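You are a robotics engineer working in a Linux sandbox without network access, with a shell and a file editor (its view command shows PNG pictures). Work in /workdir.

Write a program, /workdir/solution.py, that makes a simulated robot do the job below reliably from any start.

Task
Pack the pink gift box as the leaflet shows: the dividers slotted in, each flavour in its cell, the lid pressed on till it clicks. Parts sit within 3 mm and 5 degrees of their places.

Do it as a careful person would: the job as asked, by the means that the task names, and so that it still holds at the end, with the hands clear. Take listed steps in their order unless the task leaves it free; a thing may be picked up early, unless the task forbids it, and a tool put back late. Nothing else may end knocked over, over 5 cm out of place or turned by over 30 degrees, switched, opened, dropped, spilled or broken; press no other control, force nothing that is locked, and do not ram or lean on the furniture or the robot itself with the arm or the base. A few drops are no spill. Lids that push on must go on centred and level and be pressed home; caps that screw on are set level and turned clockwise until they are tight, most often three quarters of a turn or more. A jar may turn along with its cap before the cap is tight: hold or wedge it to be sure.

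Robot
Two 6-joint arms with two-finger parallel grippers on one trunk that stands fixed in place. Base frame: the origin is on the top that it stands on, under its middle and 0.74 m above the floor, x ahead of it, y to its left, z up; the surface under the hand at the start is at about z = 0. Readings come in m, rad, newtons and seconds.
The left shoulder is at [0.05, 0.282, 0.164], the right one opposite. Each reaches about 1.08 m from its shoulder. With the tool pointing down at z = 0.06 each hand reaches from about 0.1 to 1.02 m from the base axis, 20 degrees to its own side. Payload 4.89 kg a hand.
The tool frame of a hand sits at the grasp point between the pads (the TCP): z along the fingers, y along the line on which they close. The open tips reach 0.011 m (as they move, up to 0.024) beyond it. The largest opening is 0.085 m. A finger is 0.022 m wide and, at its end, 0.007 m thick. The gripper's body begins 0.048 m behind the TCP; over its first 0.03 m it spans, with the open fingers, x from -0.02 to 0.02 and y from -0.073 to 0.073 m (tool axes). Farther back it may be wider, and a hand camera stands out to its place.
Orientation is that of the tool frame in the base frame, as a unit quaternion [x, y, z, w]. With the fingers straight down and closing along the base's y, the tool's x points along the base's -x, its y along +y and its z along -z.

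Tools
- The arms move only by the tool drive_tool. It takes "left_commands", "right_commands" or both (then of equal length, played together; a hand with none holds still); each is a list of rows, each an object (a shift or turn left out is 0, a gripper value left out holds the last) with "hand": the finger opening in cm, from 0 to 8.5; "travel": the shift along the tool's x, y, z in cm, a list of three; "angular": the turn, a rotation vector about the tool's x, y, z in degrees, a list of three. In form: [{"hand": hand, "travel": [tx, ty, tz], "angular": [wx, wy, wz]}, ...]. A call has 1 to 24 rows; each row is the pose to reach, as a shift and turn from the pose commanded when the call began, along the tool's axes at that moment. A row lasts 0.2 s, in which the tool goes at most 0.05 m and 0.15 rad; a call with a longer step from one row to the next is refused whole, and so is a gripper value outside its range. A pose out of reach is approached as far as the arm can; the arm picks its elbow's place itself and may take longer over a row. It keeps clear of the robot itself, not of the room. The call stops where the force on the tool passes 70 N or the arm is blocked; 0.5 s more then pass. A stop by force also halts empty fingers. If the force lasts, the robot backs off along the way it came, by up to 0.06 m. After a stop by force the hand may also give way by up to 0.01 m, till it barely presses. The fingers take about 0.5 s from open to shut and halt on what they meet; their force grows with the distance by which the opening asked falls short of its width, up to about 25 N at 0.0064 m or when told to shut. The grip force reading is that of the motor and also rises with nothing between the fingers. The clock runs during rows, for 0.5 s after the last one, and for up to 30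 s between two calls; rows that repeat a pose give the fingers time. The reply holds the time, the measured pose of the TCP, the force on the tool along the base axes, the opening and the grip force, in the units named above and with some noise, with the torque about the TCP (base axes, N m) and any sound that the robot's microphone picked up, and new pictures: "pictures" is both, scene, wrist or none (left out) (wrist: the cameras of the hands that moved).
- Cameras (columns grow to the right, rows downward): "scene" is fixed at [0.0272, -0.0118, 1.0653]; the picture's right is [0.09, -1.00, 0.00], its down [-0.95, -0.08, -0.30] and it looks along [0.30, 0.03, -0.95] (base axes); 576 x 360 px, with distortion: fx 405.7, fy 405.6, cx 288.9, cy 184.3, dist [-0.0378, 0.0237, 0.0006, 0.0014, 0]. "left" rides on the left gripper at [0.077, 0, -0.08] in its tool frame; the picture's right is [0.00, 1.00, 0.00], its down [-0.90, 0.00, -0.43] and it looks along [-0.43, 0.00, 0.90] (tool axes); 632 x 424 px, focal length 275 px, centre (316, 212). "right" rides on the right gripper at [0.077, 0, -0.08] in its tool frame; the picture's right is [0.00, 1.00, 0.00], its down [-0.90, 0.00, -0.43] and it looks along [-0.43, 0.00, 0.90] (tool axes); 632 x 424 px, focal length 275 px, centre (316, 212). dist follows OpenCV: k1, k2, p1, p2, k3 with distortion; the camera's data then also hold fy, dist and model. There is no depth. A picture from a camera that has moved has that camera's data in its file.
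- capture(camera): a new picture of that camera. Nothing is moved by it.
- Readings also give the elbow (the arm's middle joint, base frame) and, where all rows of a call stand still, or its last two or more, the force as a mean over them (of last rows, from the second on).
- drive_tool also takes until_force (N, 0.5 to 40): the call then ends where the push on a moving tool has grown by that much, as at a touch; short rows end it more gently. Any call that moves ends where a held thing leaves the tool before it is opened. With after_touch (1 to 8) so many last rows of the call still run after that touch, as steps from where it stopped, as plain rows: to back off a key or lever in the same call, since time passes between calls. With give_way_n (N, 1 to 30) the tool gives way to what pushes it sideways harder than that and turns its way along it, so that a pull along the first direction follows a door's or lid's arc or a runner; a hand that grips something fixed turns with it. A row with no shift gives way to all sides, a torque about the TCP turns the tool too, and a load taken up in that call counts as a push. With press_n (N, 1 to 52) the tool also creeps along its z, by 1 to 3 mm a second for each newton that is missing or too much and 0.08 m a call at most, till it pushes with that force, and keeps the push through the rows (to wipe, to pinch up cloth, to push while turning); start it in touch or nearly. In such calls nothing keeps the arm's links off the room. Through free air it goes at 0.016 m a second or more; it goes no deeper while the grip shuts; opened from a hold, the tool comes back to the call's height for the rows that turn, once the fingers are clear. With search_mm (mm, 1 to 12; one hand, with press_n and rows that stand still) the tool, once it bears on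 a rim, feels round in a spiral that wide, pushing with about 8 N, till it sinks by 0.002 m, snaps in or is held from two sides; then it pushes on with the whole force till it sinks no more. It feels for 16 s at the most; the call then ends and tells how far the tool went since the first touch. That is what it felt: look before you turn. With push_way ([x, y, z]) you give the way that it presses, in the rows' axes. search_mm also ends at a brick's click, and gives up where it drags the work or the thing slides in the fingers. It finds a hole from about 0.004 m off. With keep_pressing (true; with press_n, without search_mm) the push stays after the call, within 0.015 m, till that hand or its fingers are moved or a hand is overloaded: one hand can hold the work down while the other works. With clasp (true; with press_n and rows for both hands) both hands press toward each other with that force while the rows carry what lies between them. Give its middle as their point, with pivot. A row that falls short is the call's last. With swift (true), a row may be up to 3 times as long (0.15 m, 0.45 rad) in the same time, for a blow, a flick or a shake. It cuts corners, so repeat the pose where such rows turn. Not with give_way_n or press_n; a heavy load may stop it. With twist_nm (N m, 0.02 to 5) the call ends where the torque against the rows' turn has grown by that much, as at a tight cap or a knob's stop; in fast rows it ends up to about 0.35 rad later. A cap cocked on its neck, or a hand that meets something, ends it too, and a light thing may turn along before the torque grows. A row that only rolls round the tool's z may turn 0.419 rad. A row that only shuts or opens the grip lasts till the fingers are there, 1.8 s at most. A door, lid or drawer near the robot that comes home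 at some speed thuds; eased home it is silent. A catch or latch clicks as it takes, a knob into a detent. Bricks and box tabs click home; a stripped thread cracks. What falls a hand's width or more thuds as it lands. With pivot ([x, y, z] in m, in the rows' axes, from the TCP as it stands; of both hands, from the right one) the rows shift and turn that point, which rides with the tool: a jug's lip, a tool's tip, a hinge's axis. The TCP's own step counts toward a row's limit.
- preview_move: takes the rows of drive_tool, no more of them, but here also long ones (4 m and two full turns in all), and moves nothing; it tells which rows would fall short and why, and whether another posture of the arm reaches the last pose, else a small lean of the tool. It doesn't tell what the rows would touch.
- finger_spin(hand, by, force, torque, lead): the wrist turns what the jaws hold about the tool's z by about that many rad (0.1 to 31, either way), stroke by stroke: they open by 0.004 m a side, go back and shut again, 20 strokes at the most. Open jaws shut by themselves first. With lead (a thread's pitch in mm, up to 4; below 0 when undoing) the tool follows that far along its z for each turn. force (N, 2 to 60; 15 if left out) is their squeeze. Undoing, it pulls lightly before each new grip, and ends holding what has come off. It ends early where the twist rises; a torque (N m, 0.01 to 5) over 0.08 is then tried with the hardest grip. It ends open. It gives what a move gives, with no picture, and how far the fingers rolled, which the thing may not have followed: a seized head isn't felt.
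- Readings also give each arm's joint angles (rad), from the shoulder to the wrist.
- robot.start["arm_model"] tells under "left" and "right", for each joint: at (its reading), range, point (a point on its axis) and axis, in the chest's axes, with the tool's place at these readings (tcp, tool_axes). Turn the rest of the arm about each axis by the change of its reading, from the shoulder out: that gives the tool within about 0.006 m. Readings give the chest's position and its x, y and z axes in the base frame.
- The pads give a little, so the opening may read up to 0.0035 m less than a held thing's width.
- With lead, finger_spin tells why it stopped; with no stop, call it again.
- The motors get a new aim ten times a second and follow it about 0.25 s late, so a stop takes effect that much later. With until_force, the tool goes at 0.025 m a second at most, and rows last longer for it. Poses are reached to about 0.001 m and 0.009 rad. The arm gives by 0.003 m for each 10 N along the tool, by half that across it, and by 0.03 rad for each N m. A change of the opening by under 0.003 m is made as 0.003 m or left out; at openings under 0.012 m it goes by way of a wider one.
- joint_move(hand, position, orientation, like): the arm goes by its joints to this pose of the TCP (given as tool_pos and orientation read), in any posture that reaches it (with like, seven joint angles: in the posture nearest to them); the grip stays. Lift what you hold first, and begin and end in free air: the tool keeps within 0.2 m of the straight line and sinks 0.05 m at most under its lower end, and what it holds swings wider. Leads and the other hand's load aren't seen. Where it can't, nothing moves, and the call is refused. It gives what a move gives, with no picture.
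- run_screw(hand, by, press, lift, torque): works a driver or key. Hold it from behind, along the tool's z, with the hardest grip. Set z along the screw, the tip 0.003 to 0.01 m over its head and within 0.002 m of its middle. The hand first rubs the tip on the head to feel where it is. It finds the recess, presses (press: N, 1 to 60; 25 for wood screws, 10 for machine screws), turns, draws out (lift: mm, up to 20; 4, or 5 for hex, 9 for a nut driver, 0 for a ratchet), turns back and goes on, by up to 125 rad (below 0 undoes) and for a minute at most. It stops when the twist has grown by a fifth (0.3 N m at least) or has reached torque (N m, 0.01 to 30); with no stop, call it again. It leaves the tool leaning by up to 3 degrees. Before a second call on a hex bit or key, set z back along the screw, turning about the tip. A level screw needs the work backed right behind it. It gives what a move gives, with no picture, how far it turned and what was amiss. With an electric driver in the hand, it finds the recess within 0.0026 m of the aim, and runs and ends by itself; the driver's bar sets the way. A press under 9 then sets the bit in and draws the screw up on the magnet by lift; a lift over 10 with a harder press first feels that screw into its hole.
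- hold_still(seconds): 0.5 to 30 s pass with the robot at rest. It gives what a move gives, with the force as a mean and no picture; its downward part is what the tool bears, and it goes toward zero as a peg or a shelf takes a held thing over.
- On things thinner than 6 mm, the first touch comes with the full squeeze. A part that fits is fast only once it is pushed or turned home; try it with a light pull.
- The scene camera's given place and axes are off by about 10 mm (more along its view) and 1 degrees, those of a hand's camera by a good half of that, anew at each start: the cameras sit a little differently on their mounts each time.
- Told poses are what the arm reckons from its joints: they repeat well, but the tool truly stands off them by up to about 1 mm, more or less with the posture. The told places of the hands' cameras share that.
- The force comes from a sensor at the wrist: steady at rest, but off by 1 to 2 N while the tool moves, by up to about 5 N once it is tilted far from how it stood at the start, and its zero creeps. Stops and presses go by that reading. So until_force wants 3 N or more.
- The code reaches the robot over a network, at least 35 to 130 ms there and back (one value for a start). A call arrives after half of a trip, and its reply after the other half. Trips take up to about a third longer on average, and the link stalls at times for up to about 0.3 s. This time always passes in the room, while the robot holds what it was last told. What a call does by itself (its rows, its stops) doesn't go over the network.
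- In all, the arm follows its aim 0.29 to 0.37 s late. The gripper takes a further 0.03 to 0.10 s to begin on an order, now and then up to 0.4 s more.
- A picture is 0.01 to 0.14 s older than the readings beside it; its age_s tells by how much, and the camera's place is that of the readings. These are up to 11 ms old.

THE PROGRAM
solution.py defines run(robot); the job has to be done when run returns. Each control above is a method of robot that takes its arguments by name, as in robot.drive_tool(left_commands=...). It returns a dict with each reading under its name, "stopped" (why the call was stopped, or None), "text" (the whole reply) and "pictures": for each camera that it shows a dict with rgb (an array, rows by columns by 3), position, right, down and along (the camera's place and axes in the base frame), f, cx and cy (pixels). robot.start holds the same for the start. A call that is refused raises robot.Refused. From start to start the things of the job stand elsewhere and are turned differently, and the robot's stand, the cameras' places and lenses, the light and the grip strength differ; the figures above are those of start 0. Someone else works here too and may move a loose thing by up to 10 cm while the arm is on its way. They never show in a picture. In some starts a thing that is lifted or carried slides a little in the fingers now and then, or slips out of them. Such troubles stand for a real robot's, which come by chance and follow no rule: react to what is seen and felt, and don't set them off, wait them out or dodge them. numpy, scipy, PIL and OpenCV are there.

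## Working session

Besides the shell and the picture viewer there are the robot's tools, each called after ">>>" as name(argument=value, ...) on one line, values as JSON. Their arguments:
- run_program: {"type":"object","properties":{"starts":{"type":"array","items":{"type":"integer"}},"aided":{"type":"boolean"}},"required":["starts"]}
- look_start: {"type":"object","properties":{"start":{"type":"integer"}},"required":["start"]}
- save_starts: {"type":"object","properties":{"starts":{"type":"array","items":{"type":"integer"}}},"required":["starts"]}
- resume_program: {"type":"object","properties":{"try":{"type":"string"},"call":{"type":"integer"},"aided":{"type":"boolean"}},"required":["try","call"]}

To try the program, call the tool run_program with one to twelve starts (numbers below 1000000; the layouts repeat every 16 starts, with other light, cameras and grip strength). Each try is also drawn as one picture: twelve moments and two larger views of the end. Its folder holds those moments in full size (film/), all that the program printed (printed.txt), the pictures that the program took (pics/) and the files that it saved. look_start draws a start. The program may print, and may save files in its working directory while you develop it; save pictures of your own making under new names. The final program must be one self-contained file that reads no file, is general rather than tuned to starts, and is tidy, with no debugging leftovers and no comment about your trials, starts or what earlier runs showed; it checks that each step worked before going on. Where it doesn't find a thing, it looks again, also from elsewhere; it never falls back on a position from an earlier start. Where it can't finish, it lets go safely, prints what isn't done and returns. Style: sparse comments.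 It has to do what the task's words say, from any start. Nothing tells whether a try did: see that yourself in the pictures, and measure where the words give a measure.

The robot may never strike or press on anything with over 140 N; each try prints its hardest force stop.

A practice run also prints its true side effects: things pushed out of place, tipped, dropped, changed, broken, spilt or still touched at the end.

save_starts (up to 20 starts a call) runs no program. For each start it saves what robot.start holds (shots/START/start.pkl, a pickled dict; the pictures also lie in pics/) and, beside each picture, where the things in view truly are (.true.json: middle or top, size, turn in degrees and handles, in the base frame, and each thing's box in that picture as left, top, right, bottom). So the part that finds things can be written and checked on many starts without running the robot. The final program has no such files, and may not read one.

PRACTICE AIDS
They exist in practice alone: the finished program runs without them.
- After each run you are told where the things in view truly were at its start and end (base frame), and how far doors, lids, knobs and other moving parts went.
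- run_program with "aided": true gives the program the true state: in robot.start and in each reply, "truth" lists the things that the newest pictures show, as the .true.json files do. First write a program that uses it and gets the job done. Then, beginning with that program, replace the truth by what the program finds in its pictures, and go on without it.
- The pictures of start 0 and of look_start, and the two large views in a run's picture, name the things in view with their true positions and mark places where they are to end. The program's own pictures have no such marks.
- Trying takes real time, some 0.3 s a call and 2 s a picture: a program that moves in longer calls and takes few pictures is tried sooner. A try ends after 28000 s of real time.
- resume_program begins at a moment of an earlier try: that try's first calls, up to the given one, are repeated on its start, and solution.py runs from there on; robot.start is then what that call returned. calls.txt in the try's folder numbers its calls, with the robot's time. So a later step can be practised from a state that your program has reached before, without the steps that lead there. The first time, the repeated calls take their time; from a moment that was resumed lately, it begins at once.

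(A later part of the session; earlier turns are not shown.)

View /workdir/pics/p1.png

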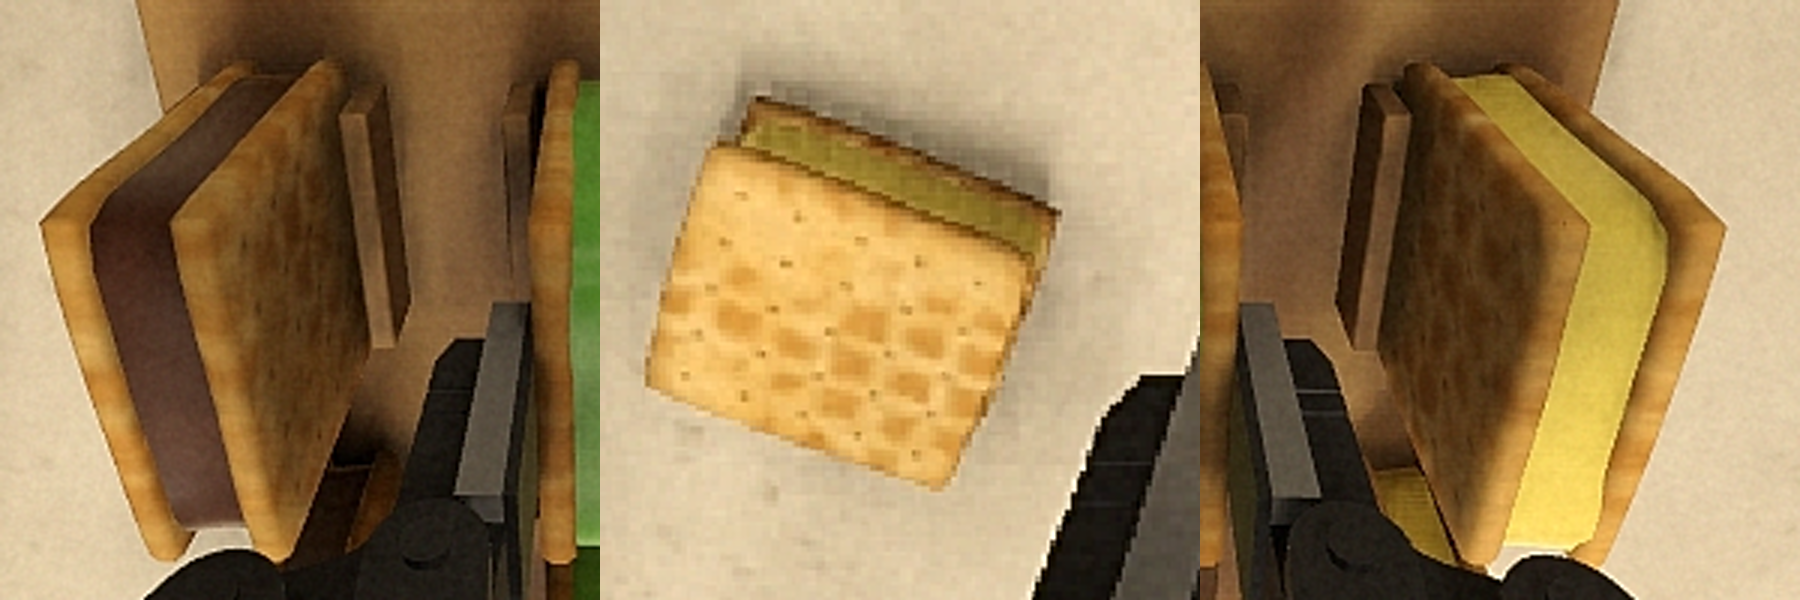

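```bash
cd /workdir; wc -l src/*; cat build.sh; cat src/a_head.py src/b_shapes.py src/c_see.py
```

```text
   74 src/a_head.py
   78 src/b_shapes.py
  148 src/c_find.py
  197 src/c_see.py
  247 src/d_arm.py
  381 src/e_job.py
 1125 total
#!/bin/bash
cd /workdir
if [ "$1" = final ]; then cat src/a_head.py src/b_shapes.py src/c_see.py src/c_find.py src/d_arm.py src/e_job.py | grep -v '#DBG$' > solution.py
else cat src/a_head.py src/b_shapes.py src/c_see.py src/c_find.py src/d_arm.py src/e_job.py dev/wrap.py > solution.py; fi
python -m py_compile solution.py && wc -l solution.py
"""Packs the pink gift box: teal divider, white dividers, crackers by flavour, lid."""
import itertools

import cv2
import numpy as np
from scipy import ndimage
from scipy.spatial.transform import Rotation

X, Y, Z = np.eye(3)


class Trouble(Exception):
    """A step could not be done."""


def spin(axis, angle):
    return Rotation.from_rotvec(np.asarray(axis, float) * angle).as_matrix()


def pose(position=(0, 0, 0), axes=np.eye(3)):
    out = np.eye(4)
    out[:3, :3], out[:3, 3] = axes, position
    return out


def shift(x=0.0, y=0.0, z=0.0):
    return pose((x, y, z))


def turn(axis, angle):
    return pose(axes=spin(axis, angle))


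def upright(position, yaw):
    return pose(position, spin(Z, yaw))


def pointing_down(position, yaw, lean=0.0):
    return upright(position, yaw) @ turn(Y, np.pi + lean)


def inverse(frame):
    return pose(-frame[:3, :3].T @ frame[:3, 3], frame[:3, :3].T)


def apply(frame, points):
    return np.asarray(points) @ frame[:3, :3].T + frame[:3, 3]


def yaw_of(frame):
    return np.arctan2(frame[1, 0], frame[0, 0])


def rotvec(frame):
    return Rotation.from_matrix(frame[:3, :3]).as_rotvec()


def norm(vectors):
    return np.linalg.norm(vectors, axis=-1)


def unit(vectors):
    return vectors / np.maximum(norm(vectors), 1e-12)[..., None]


def gap(a, b):
    """Distance and angle between two frames."""
    return norm(a[:3, 3] - b[:3, 3]), norm(rotvec(inverse(a) @ b))


def blend(a, b, share):
    return pose(a[:3, 3] + share * (b[:3, 3] - a[:3, 3]), a[:3, :3] @ spin(rotvec(inverse(a) @ b), share))


# ---------------------------------------------------------------- the parts

def corners(low, high):
    return np.array(list(itertools.product(*zip(low, high))))


def slab(length, width, bottom, top, stuff, x=0.0, y=0.0):
    return (x - length / 2, y - width / 2, bottom), (x + length / 2, y + width / 2, top), stuff


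class Shape:
    """A part as a union of blocks; x runs along it and z points up from the middle of its foot.

    What lies below hidden is not looked for in pictures.
    """

    def __init__(self, blocks, spacing=0.003, creased=False, hidden=-1.0):
        self.blocks, self.spacing, self.creased, self.hidden = blocks, spacing, creased, hidden
        self.low, self.high = (np.array([item[i] for item in blocks]) for i in (0, 1))
        names = [item[2] for item in blocks]
        self.stuff = np.array(names + [""])
        self.rank = np.array([len(names) - names.index(name) for name in names] + [0])
        self.size = self.high.max(0) - self.low.min(0)
        self.top = self.high[:, 2].max()
        self.corners = corners(self.low.min(0), self.high.max(0))
        self.middle = self.corners.mean(0)
        points, tangents = [], []
        for low, high in zip(self.low, self.high):
            for a, b in itertools.combinations(corners(low, high), 2):
                if np.count_nonzero(b - a) == 1 and norm(b - a) > 0.006:
                    along = unit(b - a)
                    count = max(3, round(norm(b - a) / spacing))
                    points += list(np.linspace(a + 0.003 * along, b - 0.003 * along, count))
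                    tangents += [along] * count
        shown = np.array(points)[:, 2] > hidden
        self.points, self.tangents = np.array(points)[shown], np.array(tangents)[shown]

    def above(self, height):
        return Shape(self.blocks, self.spacing, self.creased, height)

    def cast(self, eye, rays):
        """The first block that each ray meets (-1 for none), the axis of the face it meets, and how far off."""
        rays = np.where(np.abs(rays) < 1e-9, 1e-9, rays)[:, None]
        first, second = (self.low - eye) / rays, (self.high - eye) / rays
        entry = np.minimum(first, second)
        far = np.where((entry.max(2) < np.maximum(first, second).min(2)) & (entry.max(2) > 0), entry.max(2), np.inf)
        hit, rows = far.argmin(1), np.arange(len(far))
        return np.where(np.isfinite(far.min(1)), hit, -1), entry[rows, hit].argmax(1), far.min(1)


def cracker(flavour):
    biscuits = [slab(0.0595, 0.0048, 0, 0.0605, "biscuit", y=side * 0.00805) for side in (-1, 1)]
    return Shape(biscuits + [slab(0.0566, 0.0113, 0.002, 0.0591, flavour)], creased=True)


FLAVOURS = ("pandan", "vanilla", "chocolate")
SHAPES = {
    "box": Shape([slab(0.156, 0.1151, 0.042, 0.045, "pink"), slab(0.1641, 0.1231, 0.0321, 0.0328, "pink"),
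                  slab(0.1537, 0.1127, 0, 0.042, "pink")], spacing=0.005),
    "teal": Shape([slab(0.1063, 0.0093, 0, 0.0184, "teal"), slab(0.0245, 0.0093, 0.017, 0.0392, "teal")]
                  + [slab(0.0284, 0.0093, 0.017, 0.0392, "teal", side * 0.03895) for side in (-1, 1)]),
    "white": Shape([slab(0.148, 0.0096, 0.02, 0.0392, "white")]
                   + [slab(0.068, 0.0096, 0, 0.022, "white", side * 0.04) for side in (-1, 1)], creased=True),
    "lid": Shape([slab(0.0583, 0.0113, 0.0406, 0.0623, "pink")], spacing=0.002),
    **{flavour: cracker(flavour) for flavour in FLAVOURS}}
BULK = {"box": (0.164, 0.123, 0.046), "teal": (0.108, 0.01, 0.04), "white": (0.149, 0.01, 0.04),
        "lid": (0.163, 0.122, 0.04), **dict.fromkeys(FLAVOURS, (0.061, 0.022, 0.061))}

# The leaflet's steps, each with the part's place in the box's frame.
FLOOR, RIM, LID_SEAT = 0.004, 0.046, 0.033
FROM_ABOVE = (("vanilla", "chocolate"), ("chocolate", "pandan"), ("pandan", "vanilla"))
STEPS = ([("teal", upright((0, 0, FLOOR), np.pi / 2))]
         + [("white", shift(0, side * 0.0185, FLOOR)) for side in (-1, 1)]
         + [(flavour, shift(0.0765 * (row.index(flavour) - 0.5), 0.037 * (1 - number), FLOOR))
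            for flavour in FLAVOURS for number, row in enumerate(FROM_ABOVE) if flavour in row]
         + [("lid", shift(z=LID_SEAT))])


# ---------------------------------------------------------------- seeing

TABLE_TINT = np.array([1.0, 0.96, 0.87], np.float32)
HUES = {"pink": (353, 17, 0.2), "teal": (168, 26, 0.22), "pandan": (95, 27, 0.22),
        "vanilla": (56, 11, 0.3), "biscuit": (35, 9, 0.38), "chocolate": (12, 16, 0.14)}
EDGE_TINTS = {"pink": (1, -1.04, 0), "teal": (-1.4, 1, 0.5)}


def told_camera(shot):
    return pose(shot["position"], Rotation.from_matrix(np.c_[shot["right"], shot["down"], shot["along"]]).as_matrix())


def ramp(value, low, high):
    return np.clip((value - low) / (high - low), 0, 1)


def sample(image, pixels):
    pixels = np.asarray(pixels, np.float32)
    grid = pixels.reshape(len(pixels), -1, 2)
    values = cv2.remap(image, grid, None, cv2.INTER_LINEAR, borderMode=cv2.BORDER_CONSTANT)
    return values.reshape(pixels.shape[:-1] + image.shape[2:])


def gripper_corners(opening):
    half, reach = opening / 2, finger_reach(opening)
    solids = [corners((-0.038, -0.04, -0.1), (0.038, 0.04, -0.066))]
    for side in ([1, 1, 1], [1, -1, 1]):
        pad = corners((-0.011, half, reach - 0.04), (0.011, half + 0.011, reach - 0.001))
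        link = corners((-0.014, half - 0.001, reach - 0.06), (0.014, half + 0.023, reach - 0.034))
        root = corners((-0.02, 0.008, -0.09), (0.02, 0.045 + 0.35 * half, -0.07))
        solids += [np.vstack([pad, link]) * side, np.vstack([link, root]) * side]
    return solids


class Picture:
    """One picture of a hand camera, with its colours taken relative to the table's."""

    def __init__(self, arm, shot, opening):
        self.arm, self.told, self.opening = arm, told_camera(shot), opening
        self.focal, self.middle = shot["f"], np.array([shot["cx"], shot["cy"]]) - 0.5
        rgb = cv2.GaussianBlur(shot["rgb"].astype(np.float32), (0, 0), 0.7)
        few = rgb[::4, ::4].reshape(-1, 3)
        pale = few[(few.min(1) > 0.62 * few.max(1)) & (few.max(1) > 0.5 * np.percentile(few.max(1), 90))]
        self.rgb = rgb / np.median(pale if len(pale) > 200 else few, 0) * TABLE_TINT
        self.maps = {}

    @property
    def camera(self):
        return self.told @ self.arm.lens

    @property
    def tool(self):
        return self.told @ inverse(self.arm.mount)

    def project(self, points, camera=None):
        local = apply(inverse(self.camera if camera is None else camera), points)
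        return self.middle + self.focal * local[..., :2] / np.maximum(local[..., 2:], 1e-3)

    def rays(self, pixels):
        flat = (pixels - self.middle) / self.focal
        return np.concatenate([flat, np.ones_like(flat[..., :1])], -1) @ self.camera[:3, :3].T

    def colour(self, name):
        """How much each pixel looks like the named stuff, from 0 to 1."""
        if name not in self.maps:
            hue, strength, light = cv2.split(cv2.cvtColor(self.rgb, cv2.COLOR_RGB2HSV))
            if name == "white":
                likeness = ramp(strength, 0.3, 0.2) * ramp(light, 0.3, 0.45)
            else:
                middle, spread, least = HUES[name]
                off = np.abs((hue - middle + 180) % 360 - 180)
                likeness = ramp(off, spread + 3, spread - 3) * ramp(strength, least - 0.06, least + 0.06) * ramp(light, 0.08, 0.14)
                if name == "chocolate":
                    likeness *= ramp(light, 0.9, 0.7) * ramp(strength, 0.8, 0.66)
            self.maps[name] = likeness.astype(np.float32)
        return self.maps[name]

    def open_view(self, covers=()):
        """1 where neither the gripper nor one of the covers (corner points) is in the way."""
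        mask = np.ones(self.rgb.shape[:2], np.uint8)
        for points in [apply(self.tool, solid) for solid in gripper_corners(self.opening)] + list(covers):
            outline = cv2.convexHull(np.clip(self.project(points), -5000, 5000).round().astype(np.int32))
            cv2.fillConvexPoly(mask, outline, 0)
        margin = 5 if self.arm.calibrated else 41
        return cv2.erode(mask, np.ones((margin, margin), np.uint8)).astype(np.float32)

    def edges(self, shape, frame, mask):
        """Points on the shape's visible edges, their outward normals in the picture, and what lies inside."""
        points = apply(frame, shape.points)
        pixels = self.project(points)
        along = self.project(points + 0.001 * shape.tangents @ frame[:3, :3].T) - pixels
        normals = unit(along) @ [[0, 1], [-1, 0]]
        eye = apply(inverse(frame), self.camera[:3, 3])
        (a, a_face, a_far), (b, b_face, b_far) = (
            shape.cast(eye, self.rays(pixels + side * normals) @ frame[:3, :3]) for side in (-0.6, 0.6))
        depth = apply(inverse(self.camera), points)[:, 2]
        a_top, b_top = (face == np.abs(frame[2, :3]).argmax() for face in (a_face, b_face))
        swap = (shape.rank[b] > shape.rank[a]) | ((shape.rank[b] == shape.rank[a]) & b_top & ~a_top)
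        normals[swap] *= -1
        inner, on_top = np.where(swap, b, a), np.where(swap, b_top, a_top)
        differ = (shape.stuff[a] != shape.stuff[b]) | (shape.creased & (a_top != b_top))
        seen = (np.abs(np.minimum(a_far, b_far) - depth) < 0.003) | (np.minimum(a_far, b_far) > depth)
        keep = differ & seen & (sample(mask, pixels) > 0.99) & (norm(along) > 0.25 * self.focal * 0.001 / np.abs(depth))
        return shape.points[keep], pixels[keep], normals[keep], shape.stuff[inner[keep]], on_top[keep]

    def faces(self, shape, frame, mask):
        """Pixels that the shape should fill, with the stuff at each."""
        outline = self.project(apply(frame, shape.corners))
        low, high = np.maximum(outline.min(0), 0), np.minimum(outline.max(0), mask.shape[::-1])
        pixels = low + np.random.default_rng(0).random((700, 2)) * np.maximum(high - low, 0)
        eye, rays = apply(inverse(frame), self.camera[:3, 3]), self.rays(pixels) @ frame[:3, :3]
        hit, _, far = shape.cast(eye, rays)
        keep = (hit >= 0) & (eye[2] + np.minimum(far, 9) * rays[:, 2] > shape.hidden) & (sample(mask, pixels) > 0.99)
        return pixels[keep], shape.stuff[hit[keep]]

    def snap_to_edges(self, shape, frame, mask, reach):
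        """For each visible edge point: where the picture shows it along its normal, and how clearly."""
        points, pixels, normals, stuff, on_top = self.edges(shape, frame, mask)
        if not len(points):
            return points, pixels, normals, np.zeros(0)
        offsets = np.arange(-reach - 2.5, reach + 2.6, 0.5)
        lines = pixels[:, None] + offsets[:, None] * normals[:, None]
        sideways = (normals @ [[0, 1], [-1, 0]])[:, None]
        profile = np.mean([sample(self.rgb, lines + step * sideways) for step in (-2, -1, 0, 1, 2)], 0)
        change = profile[:, 6:-4] - profile[:, 4:-6]
        slope = norm(change)
        fits = sample(mask, lines)[:, 10:] * sample(mask, lines)[:, :-10]
        for name in set(stuff):
            mine = stuff == name
            if name in EDGE_TINTS:
                slope[mine] = np.maximum(-change[mine] @ EDGE_TINTS[name], 0)
            like = sample(self.colour(name), lines[mine])
            inside, outside = np.maximum(like[:, :-10], like[:, 2:-8]), np.minimum(like[:, 10:], like[:, 8:-2])
            top, darker = on_top[mine, None], change[mine][..., 2 if name == "white" else 0] < 0
            by_colour = ramp(inside - outside, 0, 0.6)
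            if name == "white":
                fits[mine] *= inside * np.where(top & ~darker, 0.25, 1)
            elif name == "biscuit":
                fits[mine] *= np.maximum(by_colour, 0.8 * inside * (top & darker))
            else:
                fits[mine] *= by_colour
        merit = fits * slope / (slope + np.where(stuff == "white", 0.02, 0.06)[:, None])
        at = np.argmax(merit * (1 - 0.3 * (offsets[5:-5] / reach) ** 2), 1)
        rows = np.arange(len(at))
        clear = merit[rows, at]
        for _ in range(3):
            at = np.clip(at, 1, slope.shape[1] - 2)
            at = at - 1 + np.argmax([slope[rows, at - 1], slope[rows, at], slope[rows, at + 1]], 0)
        clear *= (at > 0) & (at < slope.shape[1] - 1)
        at = np.clip(at, 1, slope.shape[1] - 2)
        before, peak, after = (slope[rows, at + step] for step in (-1, 0, 1))
        fine = np.clip(0.5 * (after - before) / np.maximum(2 * peak - before - after, 1e-6), -1, 1)
        return points, pixels + (offsets[5:-5][at] + 0.5 * fine)[:, None] * normals, normals, clear


def nudge(change):
    return pose(change[:3], Rotation.from_rotvec(change[3:6]).as_matrix())


def fit(shape, frame, pictures, slack, reaches=(8, 5, 3, 2, 2), covers=(), calibrate=False):
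    """Moves the frame till the shape's edges lie on those in the pictures.

    slack holds the expected error along and about the frame's axes. With calibrate the camera's mount is
    solved too. Returns the frame and the share of visible edge points that were found where they belong.
    """
    spread = np.r_[slack, np.array([0.006, 0.006, 0.012, 0.01, 0.01, 0.01]) * calibrate]
    free = np.flatnonzero(spread)
    change, start, arm = np.zeros(12), frame, pictures[0].arm
    lens = arm.lens
    masks = [picture.open_view(covers) for picture in pictures]
    for reach in reaches:
        found = [picture.snap_to_edges(shape, frame, mask, reach) for picture, mask in zip(pictures, masks)]
        clear = np.concatenate([edge[3] for edge in found])
        if len(clear) < 12:
            return start, 0.0

        def misses(trial):
            moved, bent = start @ nudge(trial), lens @ nudge(trial[6:])
            return np.concatenate([
                np.sum((picture.project(apply(moved, points), picture.told @ bent if calibrate else None)
                        - pixels) * normals, 1) for picture, (points, pixels, normals, _) in zip(pictures, found)])

        miss = misses(change)
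        slopes = np.stack([(misses(change + 1e-5 * np.eye(12)[i]) - miss) / 1e-5 for i in free], 1)
        step = np.zeros(len(free))
        for scale in (reach, reach / 2, reach / 3, reach / 4, reach / 4):
            weights = clear ** 2 / (1 + ((miss + slopes @ step) / scale) ** 2) ** 2
            step = -np.linalg.solve(slopes.T * weights @ slopes + np.diag(spread[free] ** -2.0),
                                    slopes.T @ (weights * miss) + change[free] / spread[free] ** 2)
        change[free] += step
        frame = start @ nudge(change)
        if calibrate:
            arm.lens = lens @ nudge(change[6:])
    fit.last = (found, miss + slopes @ step, clear, slopes, weights)  #DBG
    return frame, float(np.mean(ramp(clear, 0.15, 0.45) * ramp(np.abs(miss + slopes @ step), 1.6, 0.8)))
```

```bash
cd /workdir; cat src/c_find.py src/d_arm.py
```

```text
# ---------------------------------------------------------------- finding

CELL = 0.002


def plan_view(pictures, stuff, height, middle, radius):
    """The pictures' mean evidence for the stuff on a level square; rows run along y and columns along x."""
    steps = np.arange(-round(radius / CELL), round(radius / CELL) + 1) * CELL
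    points = np.stack(np.broadcast_arrays(middle[0] + steps, middle[1] + steps[:, None], height), -1)
    total, count = np.zeros((2, len(steps), len(steps)), np.float32)
    for picture in pictures:
        pixels = picture.project(points)
        seen = sample(picture.open_view(), pixels) > 0.99
        evidence = picture.colour(stuff)
        if stuff == "white":
            evidence = 3 * np.clip(picture.rgb[..., 2], 0.75, 1.15) + 3 * np.clip(picture.rgb[..., 2] - picture.rgb[..., 0], -0.15, 0)
        total += seen * sample(evidence, pixels)
        count += seen
    return np.where(count > 0, total / np.maximum(count, 1), np.nan)


def bars(plan, middle, length, width, most):
    """The places (x, y, yaw) where the plan view best shows a bar of this size."""
    seen, centre = np.isfinite(plan).astype(np.float32), (len(plan) - 1) / 2
    both = np.dstack([np.nan_to_num(plan), seen]).astype(np.float32)
    third, across = round(length / 3 / CELL), round((width / 2 + 0.005) / CELL)
    peaks = []
    for yaw in np.linspace(0, np.pi, 36, endpoint=False):
        warp = cv2.getRotationMatrix2D((centre, centre), np.degrees(yaw), 1)
        turned = cv2.warpAffine(both, warp, plan.shape)
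        core, strip = (cv2.blur(turned, (third | 1, rows | 1)) for rows in (round(0.7 * width / CELL), 3))
        known = (core[..., 1] > 0.5) & (strip[..., 1] > 0.5)
        core, strip = (mean[..., 0] / np.maximum(mean[..., 1], 0.01) for mean in (core, strip))
        ridge = known * (core - np.maximum(np.roll(strip, across, 0), np.roll(strip, -across, 0)))
        parts = np.array([np.roll(ridge, third * k, 1) for k in range(-2, 3)])
        score = (parts[1:4].min(0) + parts[1:4].mean(0) - np.maximum(parts[::4].max(0), 0)) / 2
        for row, column in np.argwhere((score > 0.05) & (score == cv2.dilate(score, np.ones((9, 15))))):
            place = middle[:2] + spin(Z, yaw)[:2, :2] @ [column - centre, row - centre] * CELL
            peaks.append((score[row, column], *place, yaw))
    best = []
    for peak in sorted(peaks, reverse=True):
        if len(best) < most and all(np.hypot(peak[1] - other[1], peak[2] - other[2]) > max(0.025, length / 4) for other in best):
            best.append(peak)
    bars.last = best  #DBG
    return [peak[1:] for peak in best]


def likeness(shape, frame, pictures, covers=()):
    """How well the colours inside the shape's outline agree with it."""
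    shares = {}
    for picture in pictures:
        pixels, stuff = picture.faces(shape, frame, picture.open_view(covers))
        for name in set(stuff):
            shares.setdefault(name, []).extend(sample(picture.colour(name), pixels[stuff == name]).ravel())
    return min((np.mean(values) for values in shares.values()), default=0.0)


def match(shape, frame, pictures, slack, reaches=(8, 5, 3, 2), covers=()):
    """How sure it is, from 0 to 1, that the shape is near the frame, and its fitted frame."""
    frame, quality = fit(shape, frame, pictures, slack, reaches, covers)
    match.last = quality, likeness(shape, frame, pictures, covers)  #DBG
    return quality * ramp(likeness(shape, frame, pictures, covers), 0.15, 0.6), frame


def is_lying(frame):
    return abs(frame[2, 1]) > 0.6


def match_loose(kind, frame, pictures, covers=()):
    shape, slack = SHAPES[kind], (0.01, 0.01, 0.004, 0.01, 0.05, 0.1)
    if kind in ("box", "lid"):
        slack = 0.01, 0.01, 0, 0, 0, 0.1
    elif is_lying(frame):
        slack = 0.01, 0.004, 0.01, 0.05, 0.1, 0.05
    elif kind in FLAVOURS:
        shape, slack = shape.above(0.02), (0.01, 0.01, 0.003, 0.01, 0.01, 0.1)
    return match(shape, frame, pictures, slack, covers=covers)


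def middle_of(kind, frame):
    return apply(frame, SHAPES[kind].middle)


def overlap(kind, a, b):
    """Whether two frames would put parts of this kind into each other."""
    spine = apply(inverse(a) @ b, np.linspace(-0.5, 0.5, 9)[:, None] * X * BULK[kind] + SHAPES[kind].middle)
    return (np.abs(spine - SHAPES[kind].middle) < np.add(BULK[kind], 0.016) / 2).all(1).any()


def find(kind, pictures, middle, radius, lying=False, covers=()):
    """The likeliest frames of parts of this kind, as (sureness, frame), the best first."""
    shape = SHAPES[kind]
    length, thick = shape.size[:2]
    if lying:
        stuff, width, height = shape.stuff[0], shape.top, thick
        rests = [turn(Z, flip) @ shift(0, width / 2, thick / 2) @ turn(X, np.pi / 2) for flip in (0, np.pi)]
    else:
        foot = 0.008 if kind in FLAVOURS else 0
        stuff, width, height = shape.stuff[-2], 0.012 if foot else thick, shape.top + foot
        rests = [shift(z=foot)]
    places = bars(plan_view(pictures, stuff, height, middle, radius), middle, length, width, 8)
    found = [match_loose(kind, upright((x, y, 0), yaw) @ rest, pictures, covers) for x, y, yaw in places for rest in rests]
    return distinct(kind, found)


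def distinct(kind, found):
    best = []
    for sure, frame in sorted(found, key=lambda item: -item[0]):
        if not any(overlap(kind, frame, other) for _, other in best):
            best.append((sure, frame))
    return best


def find_leaflet(pictures):
    """The frame of the leaflet's foot (x along it, z up its face) and its width, from its print seen twice."""
    finder, marks = cv2.SIFT_create(1200), []
    for picture in pictures:
        grey = np.clip(picture.rgb.mean(2) * 190, 0, 255).astype(np.uint8)
        spots, traits = finder.detectAndCompute(grey, picture.open_view().astype(np.uint8))
        if len(spots) > 1:
            marks.append((picture.camera[:3, 3], unit(picture.rays(np.array([spot.pt for spot in spots]))), traits))
    points = [np.zeros((0, 3))]
    for (eye_a, rays_a, traits_a), (eye_b, rays_b, traits_b) in itertools.combinations(marks, 2):
        pairs = np.array([(first.queryIdx, first.trainIdx) for first, second in cv2.BFMatcher().knnMatch(traits_a, traits_b, 2)
                          if first.distance < 0.8 * second.distance], int).reshape(-1, 2)
        a, b = rays_a[pairs[:, 0]], rays_b[pairs[:, 1]]
        across = np.cross(a, b)
        on_a, on_b = (eye + ray * (np.sum(np.cross(eye_b - eye_a, other) * across, 1) / (norm(across) ** 2 + 1e-9))[:, None]
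                      for eye, ray, other in ((eye_a, a, b), (eye_b, b, a)))
        points.append(on_a[(norm(on_a - on_b) < 0.003) & (norm(across) > 0.12) & (on_a[:, 2] > 0.02) & (on_a[:, 2] < 0.28)])
    points = np.vstack(points)
    best = np.zeros((0, 3)), None
    for three in points[np.random.default_rng(0).integers(len(points), size=(1500, 3))] if len(points) else ():
        normal = unit(np.cross(three[1] - three[0], three[2] - three[0]))
        on = points[np.abs((points - three[0]) @ normal) < 0.004]
        if 0.2 < abs(normal[2]) < 0.8 and np.sum(on[:, 2] > 0.075) > np.sum(best[0][:, 2] > 0.075):
            best = on, normal * np.sign(normal[2])
    on, normal = best
    find_leaflet.last = len(on), np.sum(on[:, 2] > 0.075), len(points)  #DBG
    if np.sum(on[:, 2] > 0.075) < 8:
        return None
    along = unit(np.cross(Z, normal))
    up = np.cross(normal, along)
    ends = np.percentile(on[on[:, 2] > 0.075] @ along, [1, 99])
    foot = on.mean(0) - up * on[:, 2].mean() / up[2] + along * (ends.mean() - on.mean(0) @ along)
    return pose(foot, np.c_[along, -normal, up]), ends[1] - ends[0]


# ---------------------------------------------------------------- arms

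UPPER_ARM, FOREARM, WRIST, HAND = 0.425, 0.392, 0.1, 0.242
SHOULDER_OFFSET, WRIST_OFFSET = 0.138, 0.134


def block(frame, half, radius=0.0):
    return inverse(frame), np.asarray(half, float), radius


def capsule(a, b, radius):
    a, b = np.asarray(a, float), np.asarray(b, float)
    along = unit(b - a)
    across = unit(np.cross(along, [0.3, 0.5, 0.8]))
    return block(pose((a + b) / 2, np.c_[along, across, np.cross(along, across)]), (norm(b - a) / 2, 0, 0), radius)


def distance(points, obstacle):
    into, half, radius = obstacle
    over = np.abs(apply(into, points)) - half
    return norm(np.maximum(over, 0)) + np.minimum(over.max(-1), 0) - radius


MAST = [capsule((0, 0, -0.02), (0, 0, 0.03), 0.046),
        block(shift(-0.02, 0, 0.1), (0.075, 0.022, 0.012), 0.004),
        capsule((0, 0, 0.08), (-0.25, 0, 0.8), 0.022)]


def hand_spheres(opening):
    """Fingers, linkage, palm and camera as spheres (x, y, z, radius) in the tool frame."""
    half, reach = opening / 2, finger_reach(opening)
    balls = [(0, 0, -0.085, 0.04), (0, 0, -0.13, 0.043), (0, 0, -0.17, 0.043),
             (0.055, 0, -0.105, 0.018), (0.082, 0.008, -0.09, 0.02), (0.082, -0.008, -0.09, 0.02)]
    for side in (-1, 1):
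        balls += [(x, side * (half + 0.0038), reach - z, 0.004) for x in (-0.0075, 0, 0.0075) for z in (0.004, 0.012)]
        balls += [(x, side * (half + 0.007), reach - 0.028, 0.008) for x in (-0.005, 0.005)]
        balls += [(0, side * (half + 0.012), reach - 0.052, 0.016), (0, side * (0.042 + 0.3 * half), -0.075, 0.02)]
    return np.array(balls)


def finger_reach(opening):
    """How far the finger tips stand out beyond the grasp point."""
    return 0.0243 - 0.0133 * (max(opening - 0.01, 0) / 0.075) ** 2.2


class Arm:
    def __init__(self, robot, side):
        self.robot, self.side = robot, side
        self.sign = 1 if side == "left" else -1
        model = robot.start["arm_model"][side]
        self.base = np.array(model["point"][0]) + robot.start["chest position"]
        self.limits = np.abs(np.array(model["range"])[[0, 3, 6], 1]) - 0.05
        self.lens, self.calibrated = np.eye(4), False
        self.load = np.zeros((0, 4))
        self.bias = np.zeros(3), np.eye(3)
        self.read(robot.start)
        self.mount = inverse(self.tool) @ told_camera(robot.start["pictures"][side])
        self.aim, self.grip = self.tool.copy(), min(self.opening, 0.085)

    def read(self, reply):
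        self.reply = reply
        self.told = pose(reply[self.side + "_tool_pos"], Rotation.from_quat(reply[self.side + "_orientation"]).as_matrix())
        self.tool = pose(self.told[:3, 3] + self.bias[0], self.bias[1] @ self.told[:3, :3])
        self.opening = reply[self.side + "_opening"]
        self.force = np.array(reply.get(self.side + "_mean force", reply[self.side + "_force"]))

    def look(self):
        """Takes a picture and ties the pose readings to the camera's."""
        picture = Picture(self, self.robot.capture(camera=self.side)["pictures"][self.side], self.opening)
        self.tool, self.aim = picture.tool, picture.tool
        self.bias = self.tool[:3, 3] - self.told[:3, 3], self.tool[:3, :3] @ self.told[:3, :3].T
        return picture

    def wrist_axes(self, position, along):
        offset = position - HAND * along - self.base
        radius = np.maximum(np.hypot(offset[:, 0], offset[:, 1]), WRIST_OFFSET)
        heading = np.arctan2(offset[:, 1], offset[:, 0]) + self.sign * np.arcsin(WRIST_OFFSET / radius)
        ahead = np.stack([np.cos(heading), np.sin(heading), 0 * heading], 1)
        inward = self.sign * np.cross(ahead, Z)
        return heading, ahead, inward, self.sign * unit(np.cross(inward, along))

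    def posture(self, tools):
        """Links as (end, end, radius), the last joint's angle, and whether the joints allow each pose."""
        position, along = tools[:, :3, 3], tools[:, :3, 2]
        heading, ahead, inward, knuckle = self.wrist_axes(position, along)
        hub = position - HAND * along
        wrist = hub - WRIST * knuckle
        forward, rise = np.sum((wrist - self.base) * ahead, 1), wrist[:, 2] - self.base[2]
        cosine = (forward ** 2 + rise ** 2 - UPPER_ARM ** 2 - FOREARM ** 2) / (2 * UPPER_ARM * FOREARM)
        bend = np.arccos(np.clip(cosine, -1, 1))
        lean = np.arctan2(forward, rise) - np.arctan2(FOREARM * np.sin(bend), UPPER_ARM + FOREARM * np.cos(bend))
        elbow = self.base + UPPER_ARM * (np.sin(lean)[:, None] * ahead + np.cos(lean)[:, None] * Z)
        roll = np.arctan2(np.sum(tools[:, :3, 1] * knuckle, 1), -np.sum(tools[:, :3, 0] * knuckle, 1))
        allowed = ((np.abs(np.stack([heading, bend, roll], 1)) < self.limits).all(1) & (bend > 0.2)
                   & (np.abs(np.sum(along * inward, 1)) < 0.93) & (norm((hub - self.base)[:, :2]) > WRIST_OFFSET + 0.02))
        base = self.base + 0 * hub
        links = [(base - 0.16 * Z, base + 0.02 * Z, 0.064),
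                 (base + 0.04 * inward, base + 0.16 * inward, 0.062),
                 (base + SHOULDER_OFFSET * inward, elbow + SHOULDER_OFFSET * inward, 0.052),
                 (elbow + 0.02 * inward, elbow + 0.15 * inward, 0.057),
                 (elbow, wrist - WRIST_OFFSET * inward, 0.04),
                 (wrist - 0.145 * inward, wrist, 0.042),
                 (wrist - 0.01 * knuckle, hub + 0.01 * knuckle, 0.042),
                 (hub - 0.02 * along, hub + 0.09 * along, 0.042)]
        return links, roll, allowed

    def rolled(self, position, along, roll):
        """Tool poses with a given angle of the last joint."""
        knuckle = self.wrist_axes(position, along)[3]
        across = -knuckle * np.cos(roll)[:, None] - np.cross(along, knuckle) * np.sin(roll)[:, None]
        tools = np.tile(np.eye(4), (len(position), 1, 1))
        tools[:, :3] = np.stack([across, np.cross(along, across), along, position], 2)
        return tools

    def as_obstacles(self, tool=None):
        tool = self.aim if tool is None else tool
        links = [capsule(a[0], b[0], radius) for a, b, radius in self.posture(tool[None])[0]]
        return links + [block(tool @ shift(*ball[:3]), (0, 0, 0), ball[3]) for ball in hand_spheres(self.grip)]

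    def clearance(self, tools, obstacles, opening=None, load=None):
        """Least distance to the obstacles and to the arm's own links for each pose; -1 where it is out of reach."""
        tools = np.asarray(tools)
        links, _, allowed = self.posture(tools)
        balls = np.vstack([hand_spheres(self.grip if opening is None else opening), self.load if load is None else load])
        hand = np.einsum("nij,kj->nki", tools[:, :3, :3], balls[:, :3]) + tools[:, None, :3, 3]
        shares = np.linspace(0, 1, 8)[None, :, None]
        chain = [a[:, None] + shares * (b - a)[:, None] for a, b, _ in links[1:]]
        points = np.concatenate(chain + [hand], 1)
        radii = np.r_[np.repeat([link[2] for link in links[1:]], 8), balls[:, 3]]
        least = np.where(allowed, 1.0, -1.0)
        for obstacle in obstacles:
            least = np.minimum(least, (distance(points, obstacle) - radii).min(1))
        for (a, b, radius), first in zip(links[:3] + links[4:5], (40, 40, 40, 56)):
            along, offset = (b - a)[:, None], points[:, first:] - a[:, None]
            share = np.clip(np.sum(offset * along, 2) / np.sum(along * along, 2), 0, 1)
            least = np.minimum(least, (norm(offset - share[..., None] * along) - radius - radii[first:]).min(1))
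        return least

    def sweep(self, a, b):
        """Poses from a to b, along a line or an arc about the arm's base, that keep the last joint in range."""
        ends = np.array([a, b])
        rolls = self.posture(ends)[1]
        share = np.linspace(0, 1, 3 + int(max(gap(a, b)[0] / 0.02, abs(rolls[1] - rolls[0]) / 0.1, gap(a, b)[1] / 0.1)))
        mix = np.c_[1 - share, share]
        position = mix @ ends[:, :3, 3]
        offset = ends[:, :3, 3] - self.base
        bearing = np.arctan2(offset[:, 1], offset[:, 0])
        if abs(bearing[1] - bearing[0]) > 1.0:
            around = np.c_[np.cos(mix @ bearing), np.sin(mix @ bearing)]
            position[:, :2] = self.base[:2] + (mix @ norm(offset[:, :2]))[:, None] * around
        return self.rolled(position, unit(mix @ ends[:, :3, 2]), mix @ rolls)

    def routes(self, goal, obstacles):
        """Clear paths to the goal, the plainest first."""
        start = self.aim
        ends = np.array([start, goal])
        start_room, goal_room = self.clearance(ends, obstacles)
        if goal_room < 0:
            return
        rolls = self.posture(ends)[1]

        def stop(position, share):
            along = unit((1 - share) * start[:3, 2] + share * goal[:3, 2])
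            return self.rolled(np.array([position]), along[None], np.array([rolls @ [1 - share, share]]))[0]

        def raised(tool, height):
            return shift(z=max(0, height - tool[2, 3])) @ tool

        def options():
            yield []
            top = max(start[2, 3], goal[2, 3])
            for height in (top, top + 0.04, top + 0.1, top + 0.18):
                up, over = raised(start, height), raised(goal, height)
                yield [up, over]
                yield [up, stop([0.3, (start[1, 3] + goal[1, 3]) / 2, height], 0.5), over]
                yield [up, stop([0.3, start[1, 3], height], 0), stop([0.3, goal[1, 3], height], 1), over]
            chance = np.random.default_rng(0)
            for _ in range(150):
                yield [stop(end[:3, 3] + chance.uniform([-0.15, -0.15, 0], [0.2, 0.15, 0.2]), share)
                       for end, share in ((start, chance.uniform(0, 0.4)), (goal, chance.uniform(0.6, 1)))]

        for stops in options():
            stops = [start, *stops, goal]
            path = np.concatenate([self.sweep(a, b) for a, b in zip(stops, stops[1:])])
            wanted = np.minimum(0.018, np.minimum(start_room + 0.2 * norm(path[:, :3, 3] - start[:3, 3]),
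                                                  goal_room + 0.2 * norm(path[:, :3, 3] - goal[:3, 3]))) - 0.002
            if (self.clearance(path, obstacles) > wanted).all():
                yield path

    def rows(self, path):
        rows, last = [], np.zeros(3)
        for step in inverse(self.aim) @ np.asarray(path):
            short = rotvec(step)
            last = min(short, short - 2 * np.pi * unit(short), key=lambda vector: norm(vector - last))
            rows.append({"hand": 100 * self.grip, "travel": (100 * step[:3, 3]).tolist(), "angular": np.degrees(last).tolist()})
        return rows

    def reaches(self, path):
        """Asks the robot whether it would follow these poses."""
        reply = self.robot.preview_move(**{self.side + "_commands": self.rows(path)})
        if any("fall short" in key for key in reply): print("PREVIEW", reply["text"][:220])  #DBG
        return not any("fall short" in key for key in reply)

    def follow(self, path, pace=1.0, rest=0, **options):
        """Drives through the poses; returns False if the arm stopped or fell short."""
        path = [self.aim, *path]
        costs = [max(far / 0.045, angle / 0.135) / pace for far, angle in map(gap, path, path[1:])]
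        marks = np.r_[0, np.cumsum(costs) + 1e-9 * np.arange(1, len(path))]
        places = np.interp(np.linspace(0, marks[-1], 1 + max(1, int(np.ceil(marks[-1]))))[1:], marks, np.arange(len(path)))
        steps = [blend(path[int(at)], path[min(int(at) + 1, len(path) - 1)], at % 1) for at in places]
        steps += steps[-1:] * rest
        while steps:
            now, steps = steps[:21], steps[21:]
            self.read(self.robot.drive_tool(**{self.side + "_commands": self.rows(now)}, **options))
            self.aim = now[-1]
            if self.reply["stopped"] or any("out of reach" in key for key in self.reply):
                print("STOP", self.reply["stopped"], [v for k, v in self.reply.items() if "out of reach" in k])  #DBG
                self.aim = self.tool.copy()
                return False
        return True

    def move(self, path, pace=1.0, rest=0):
        if not self.follow(path, pace, rest):
            raise Trouble("the hand was stopped on its way")

    def settle(self, goal):
        """Goes to a near pose and takes out what the arm misses it by."""
        for _ in range(4):
            self.move([goal], pace=0.5, rest=1)
            far, angle = gap(self.tool, goal)
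            if far < 0.0003 and angle < 0.003:
                return
            self.aim = self.tool
        print("settle", far, angle)  #DBG

        self.grip = opening
        self.follow([self.aim], rest=1)

    def parked(self, heading):
        """A pose up and out of the other arm's way."""
        bearing = self.sign * (heading - 0.25)
        position = self.base + [0.55 * np.cos(bearing), 0.55 * np.sin(bearing), 0.26]
        return self.rolled(position[None], -Z[None], np.zeros(1))[0]
```

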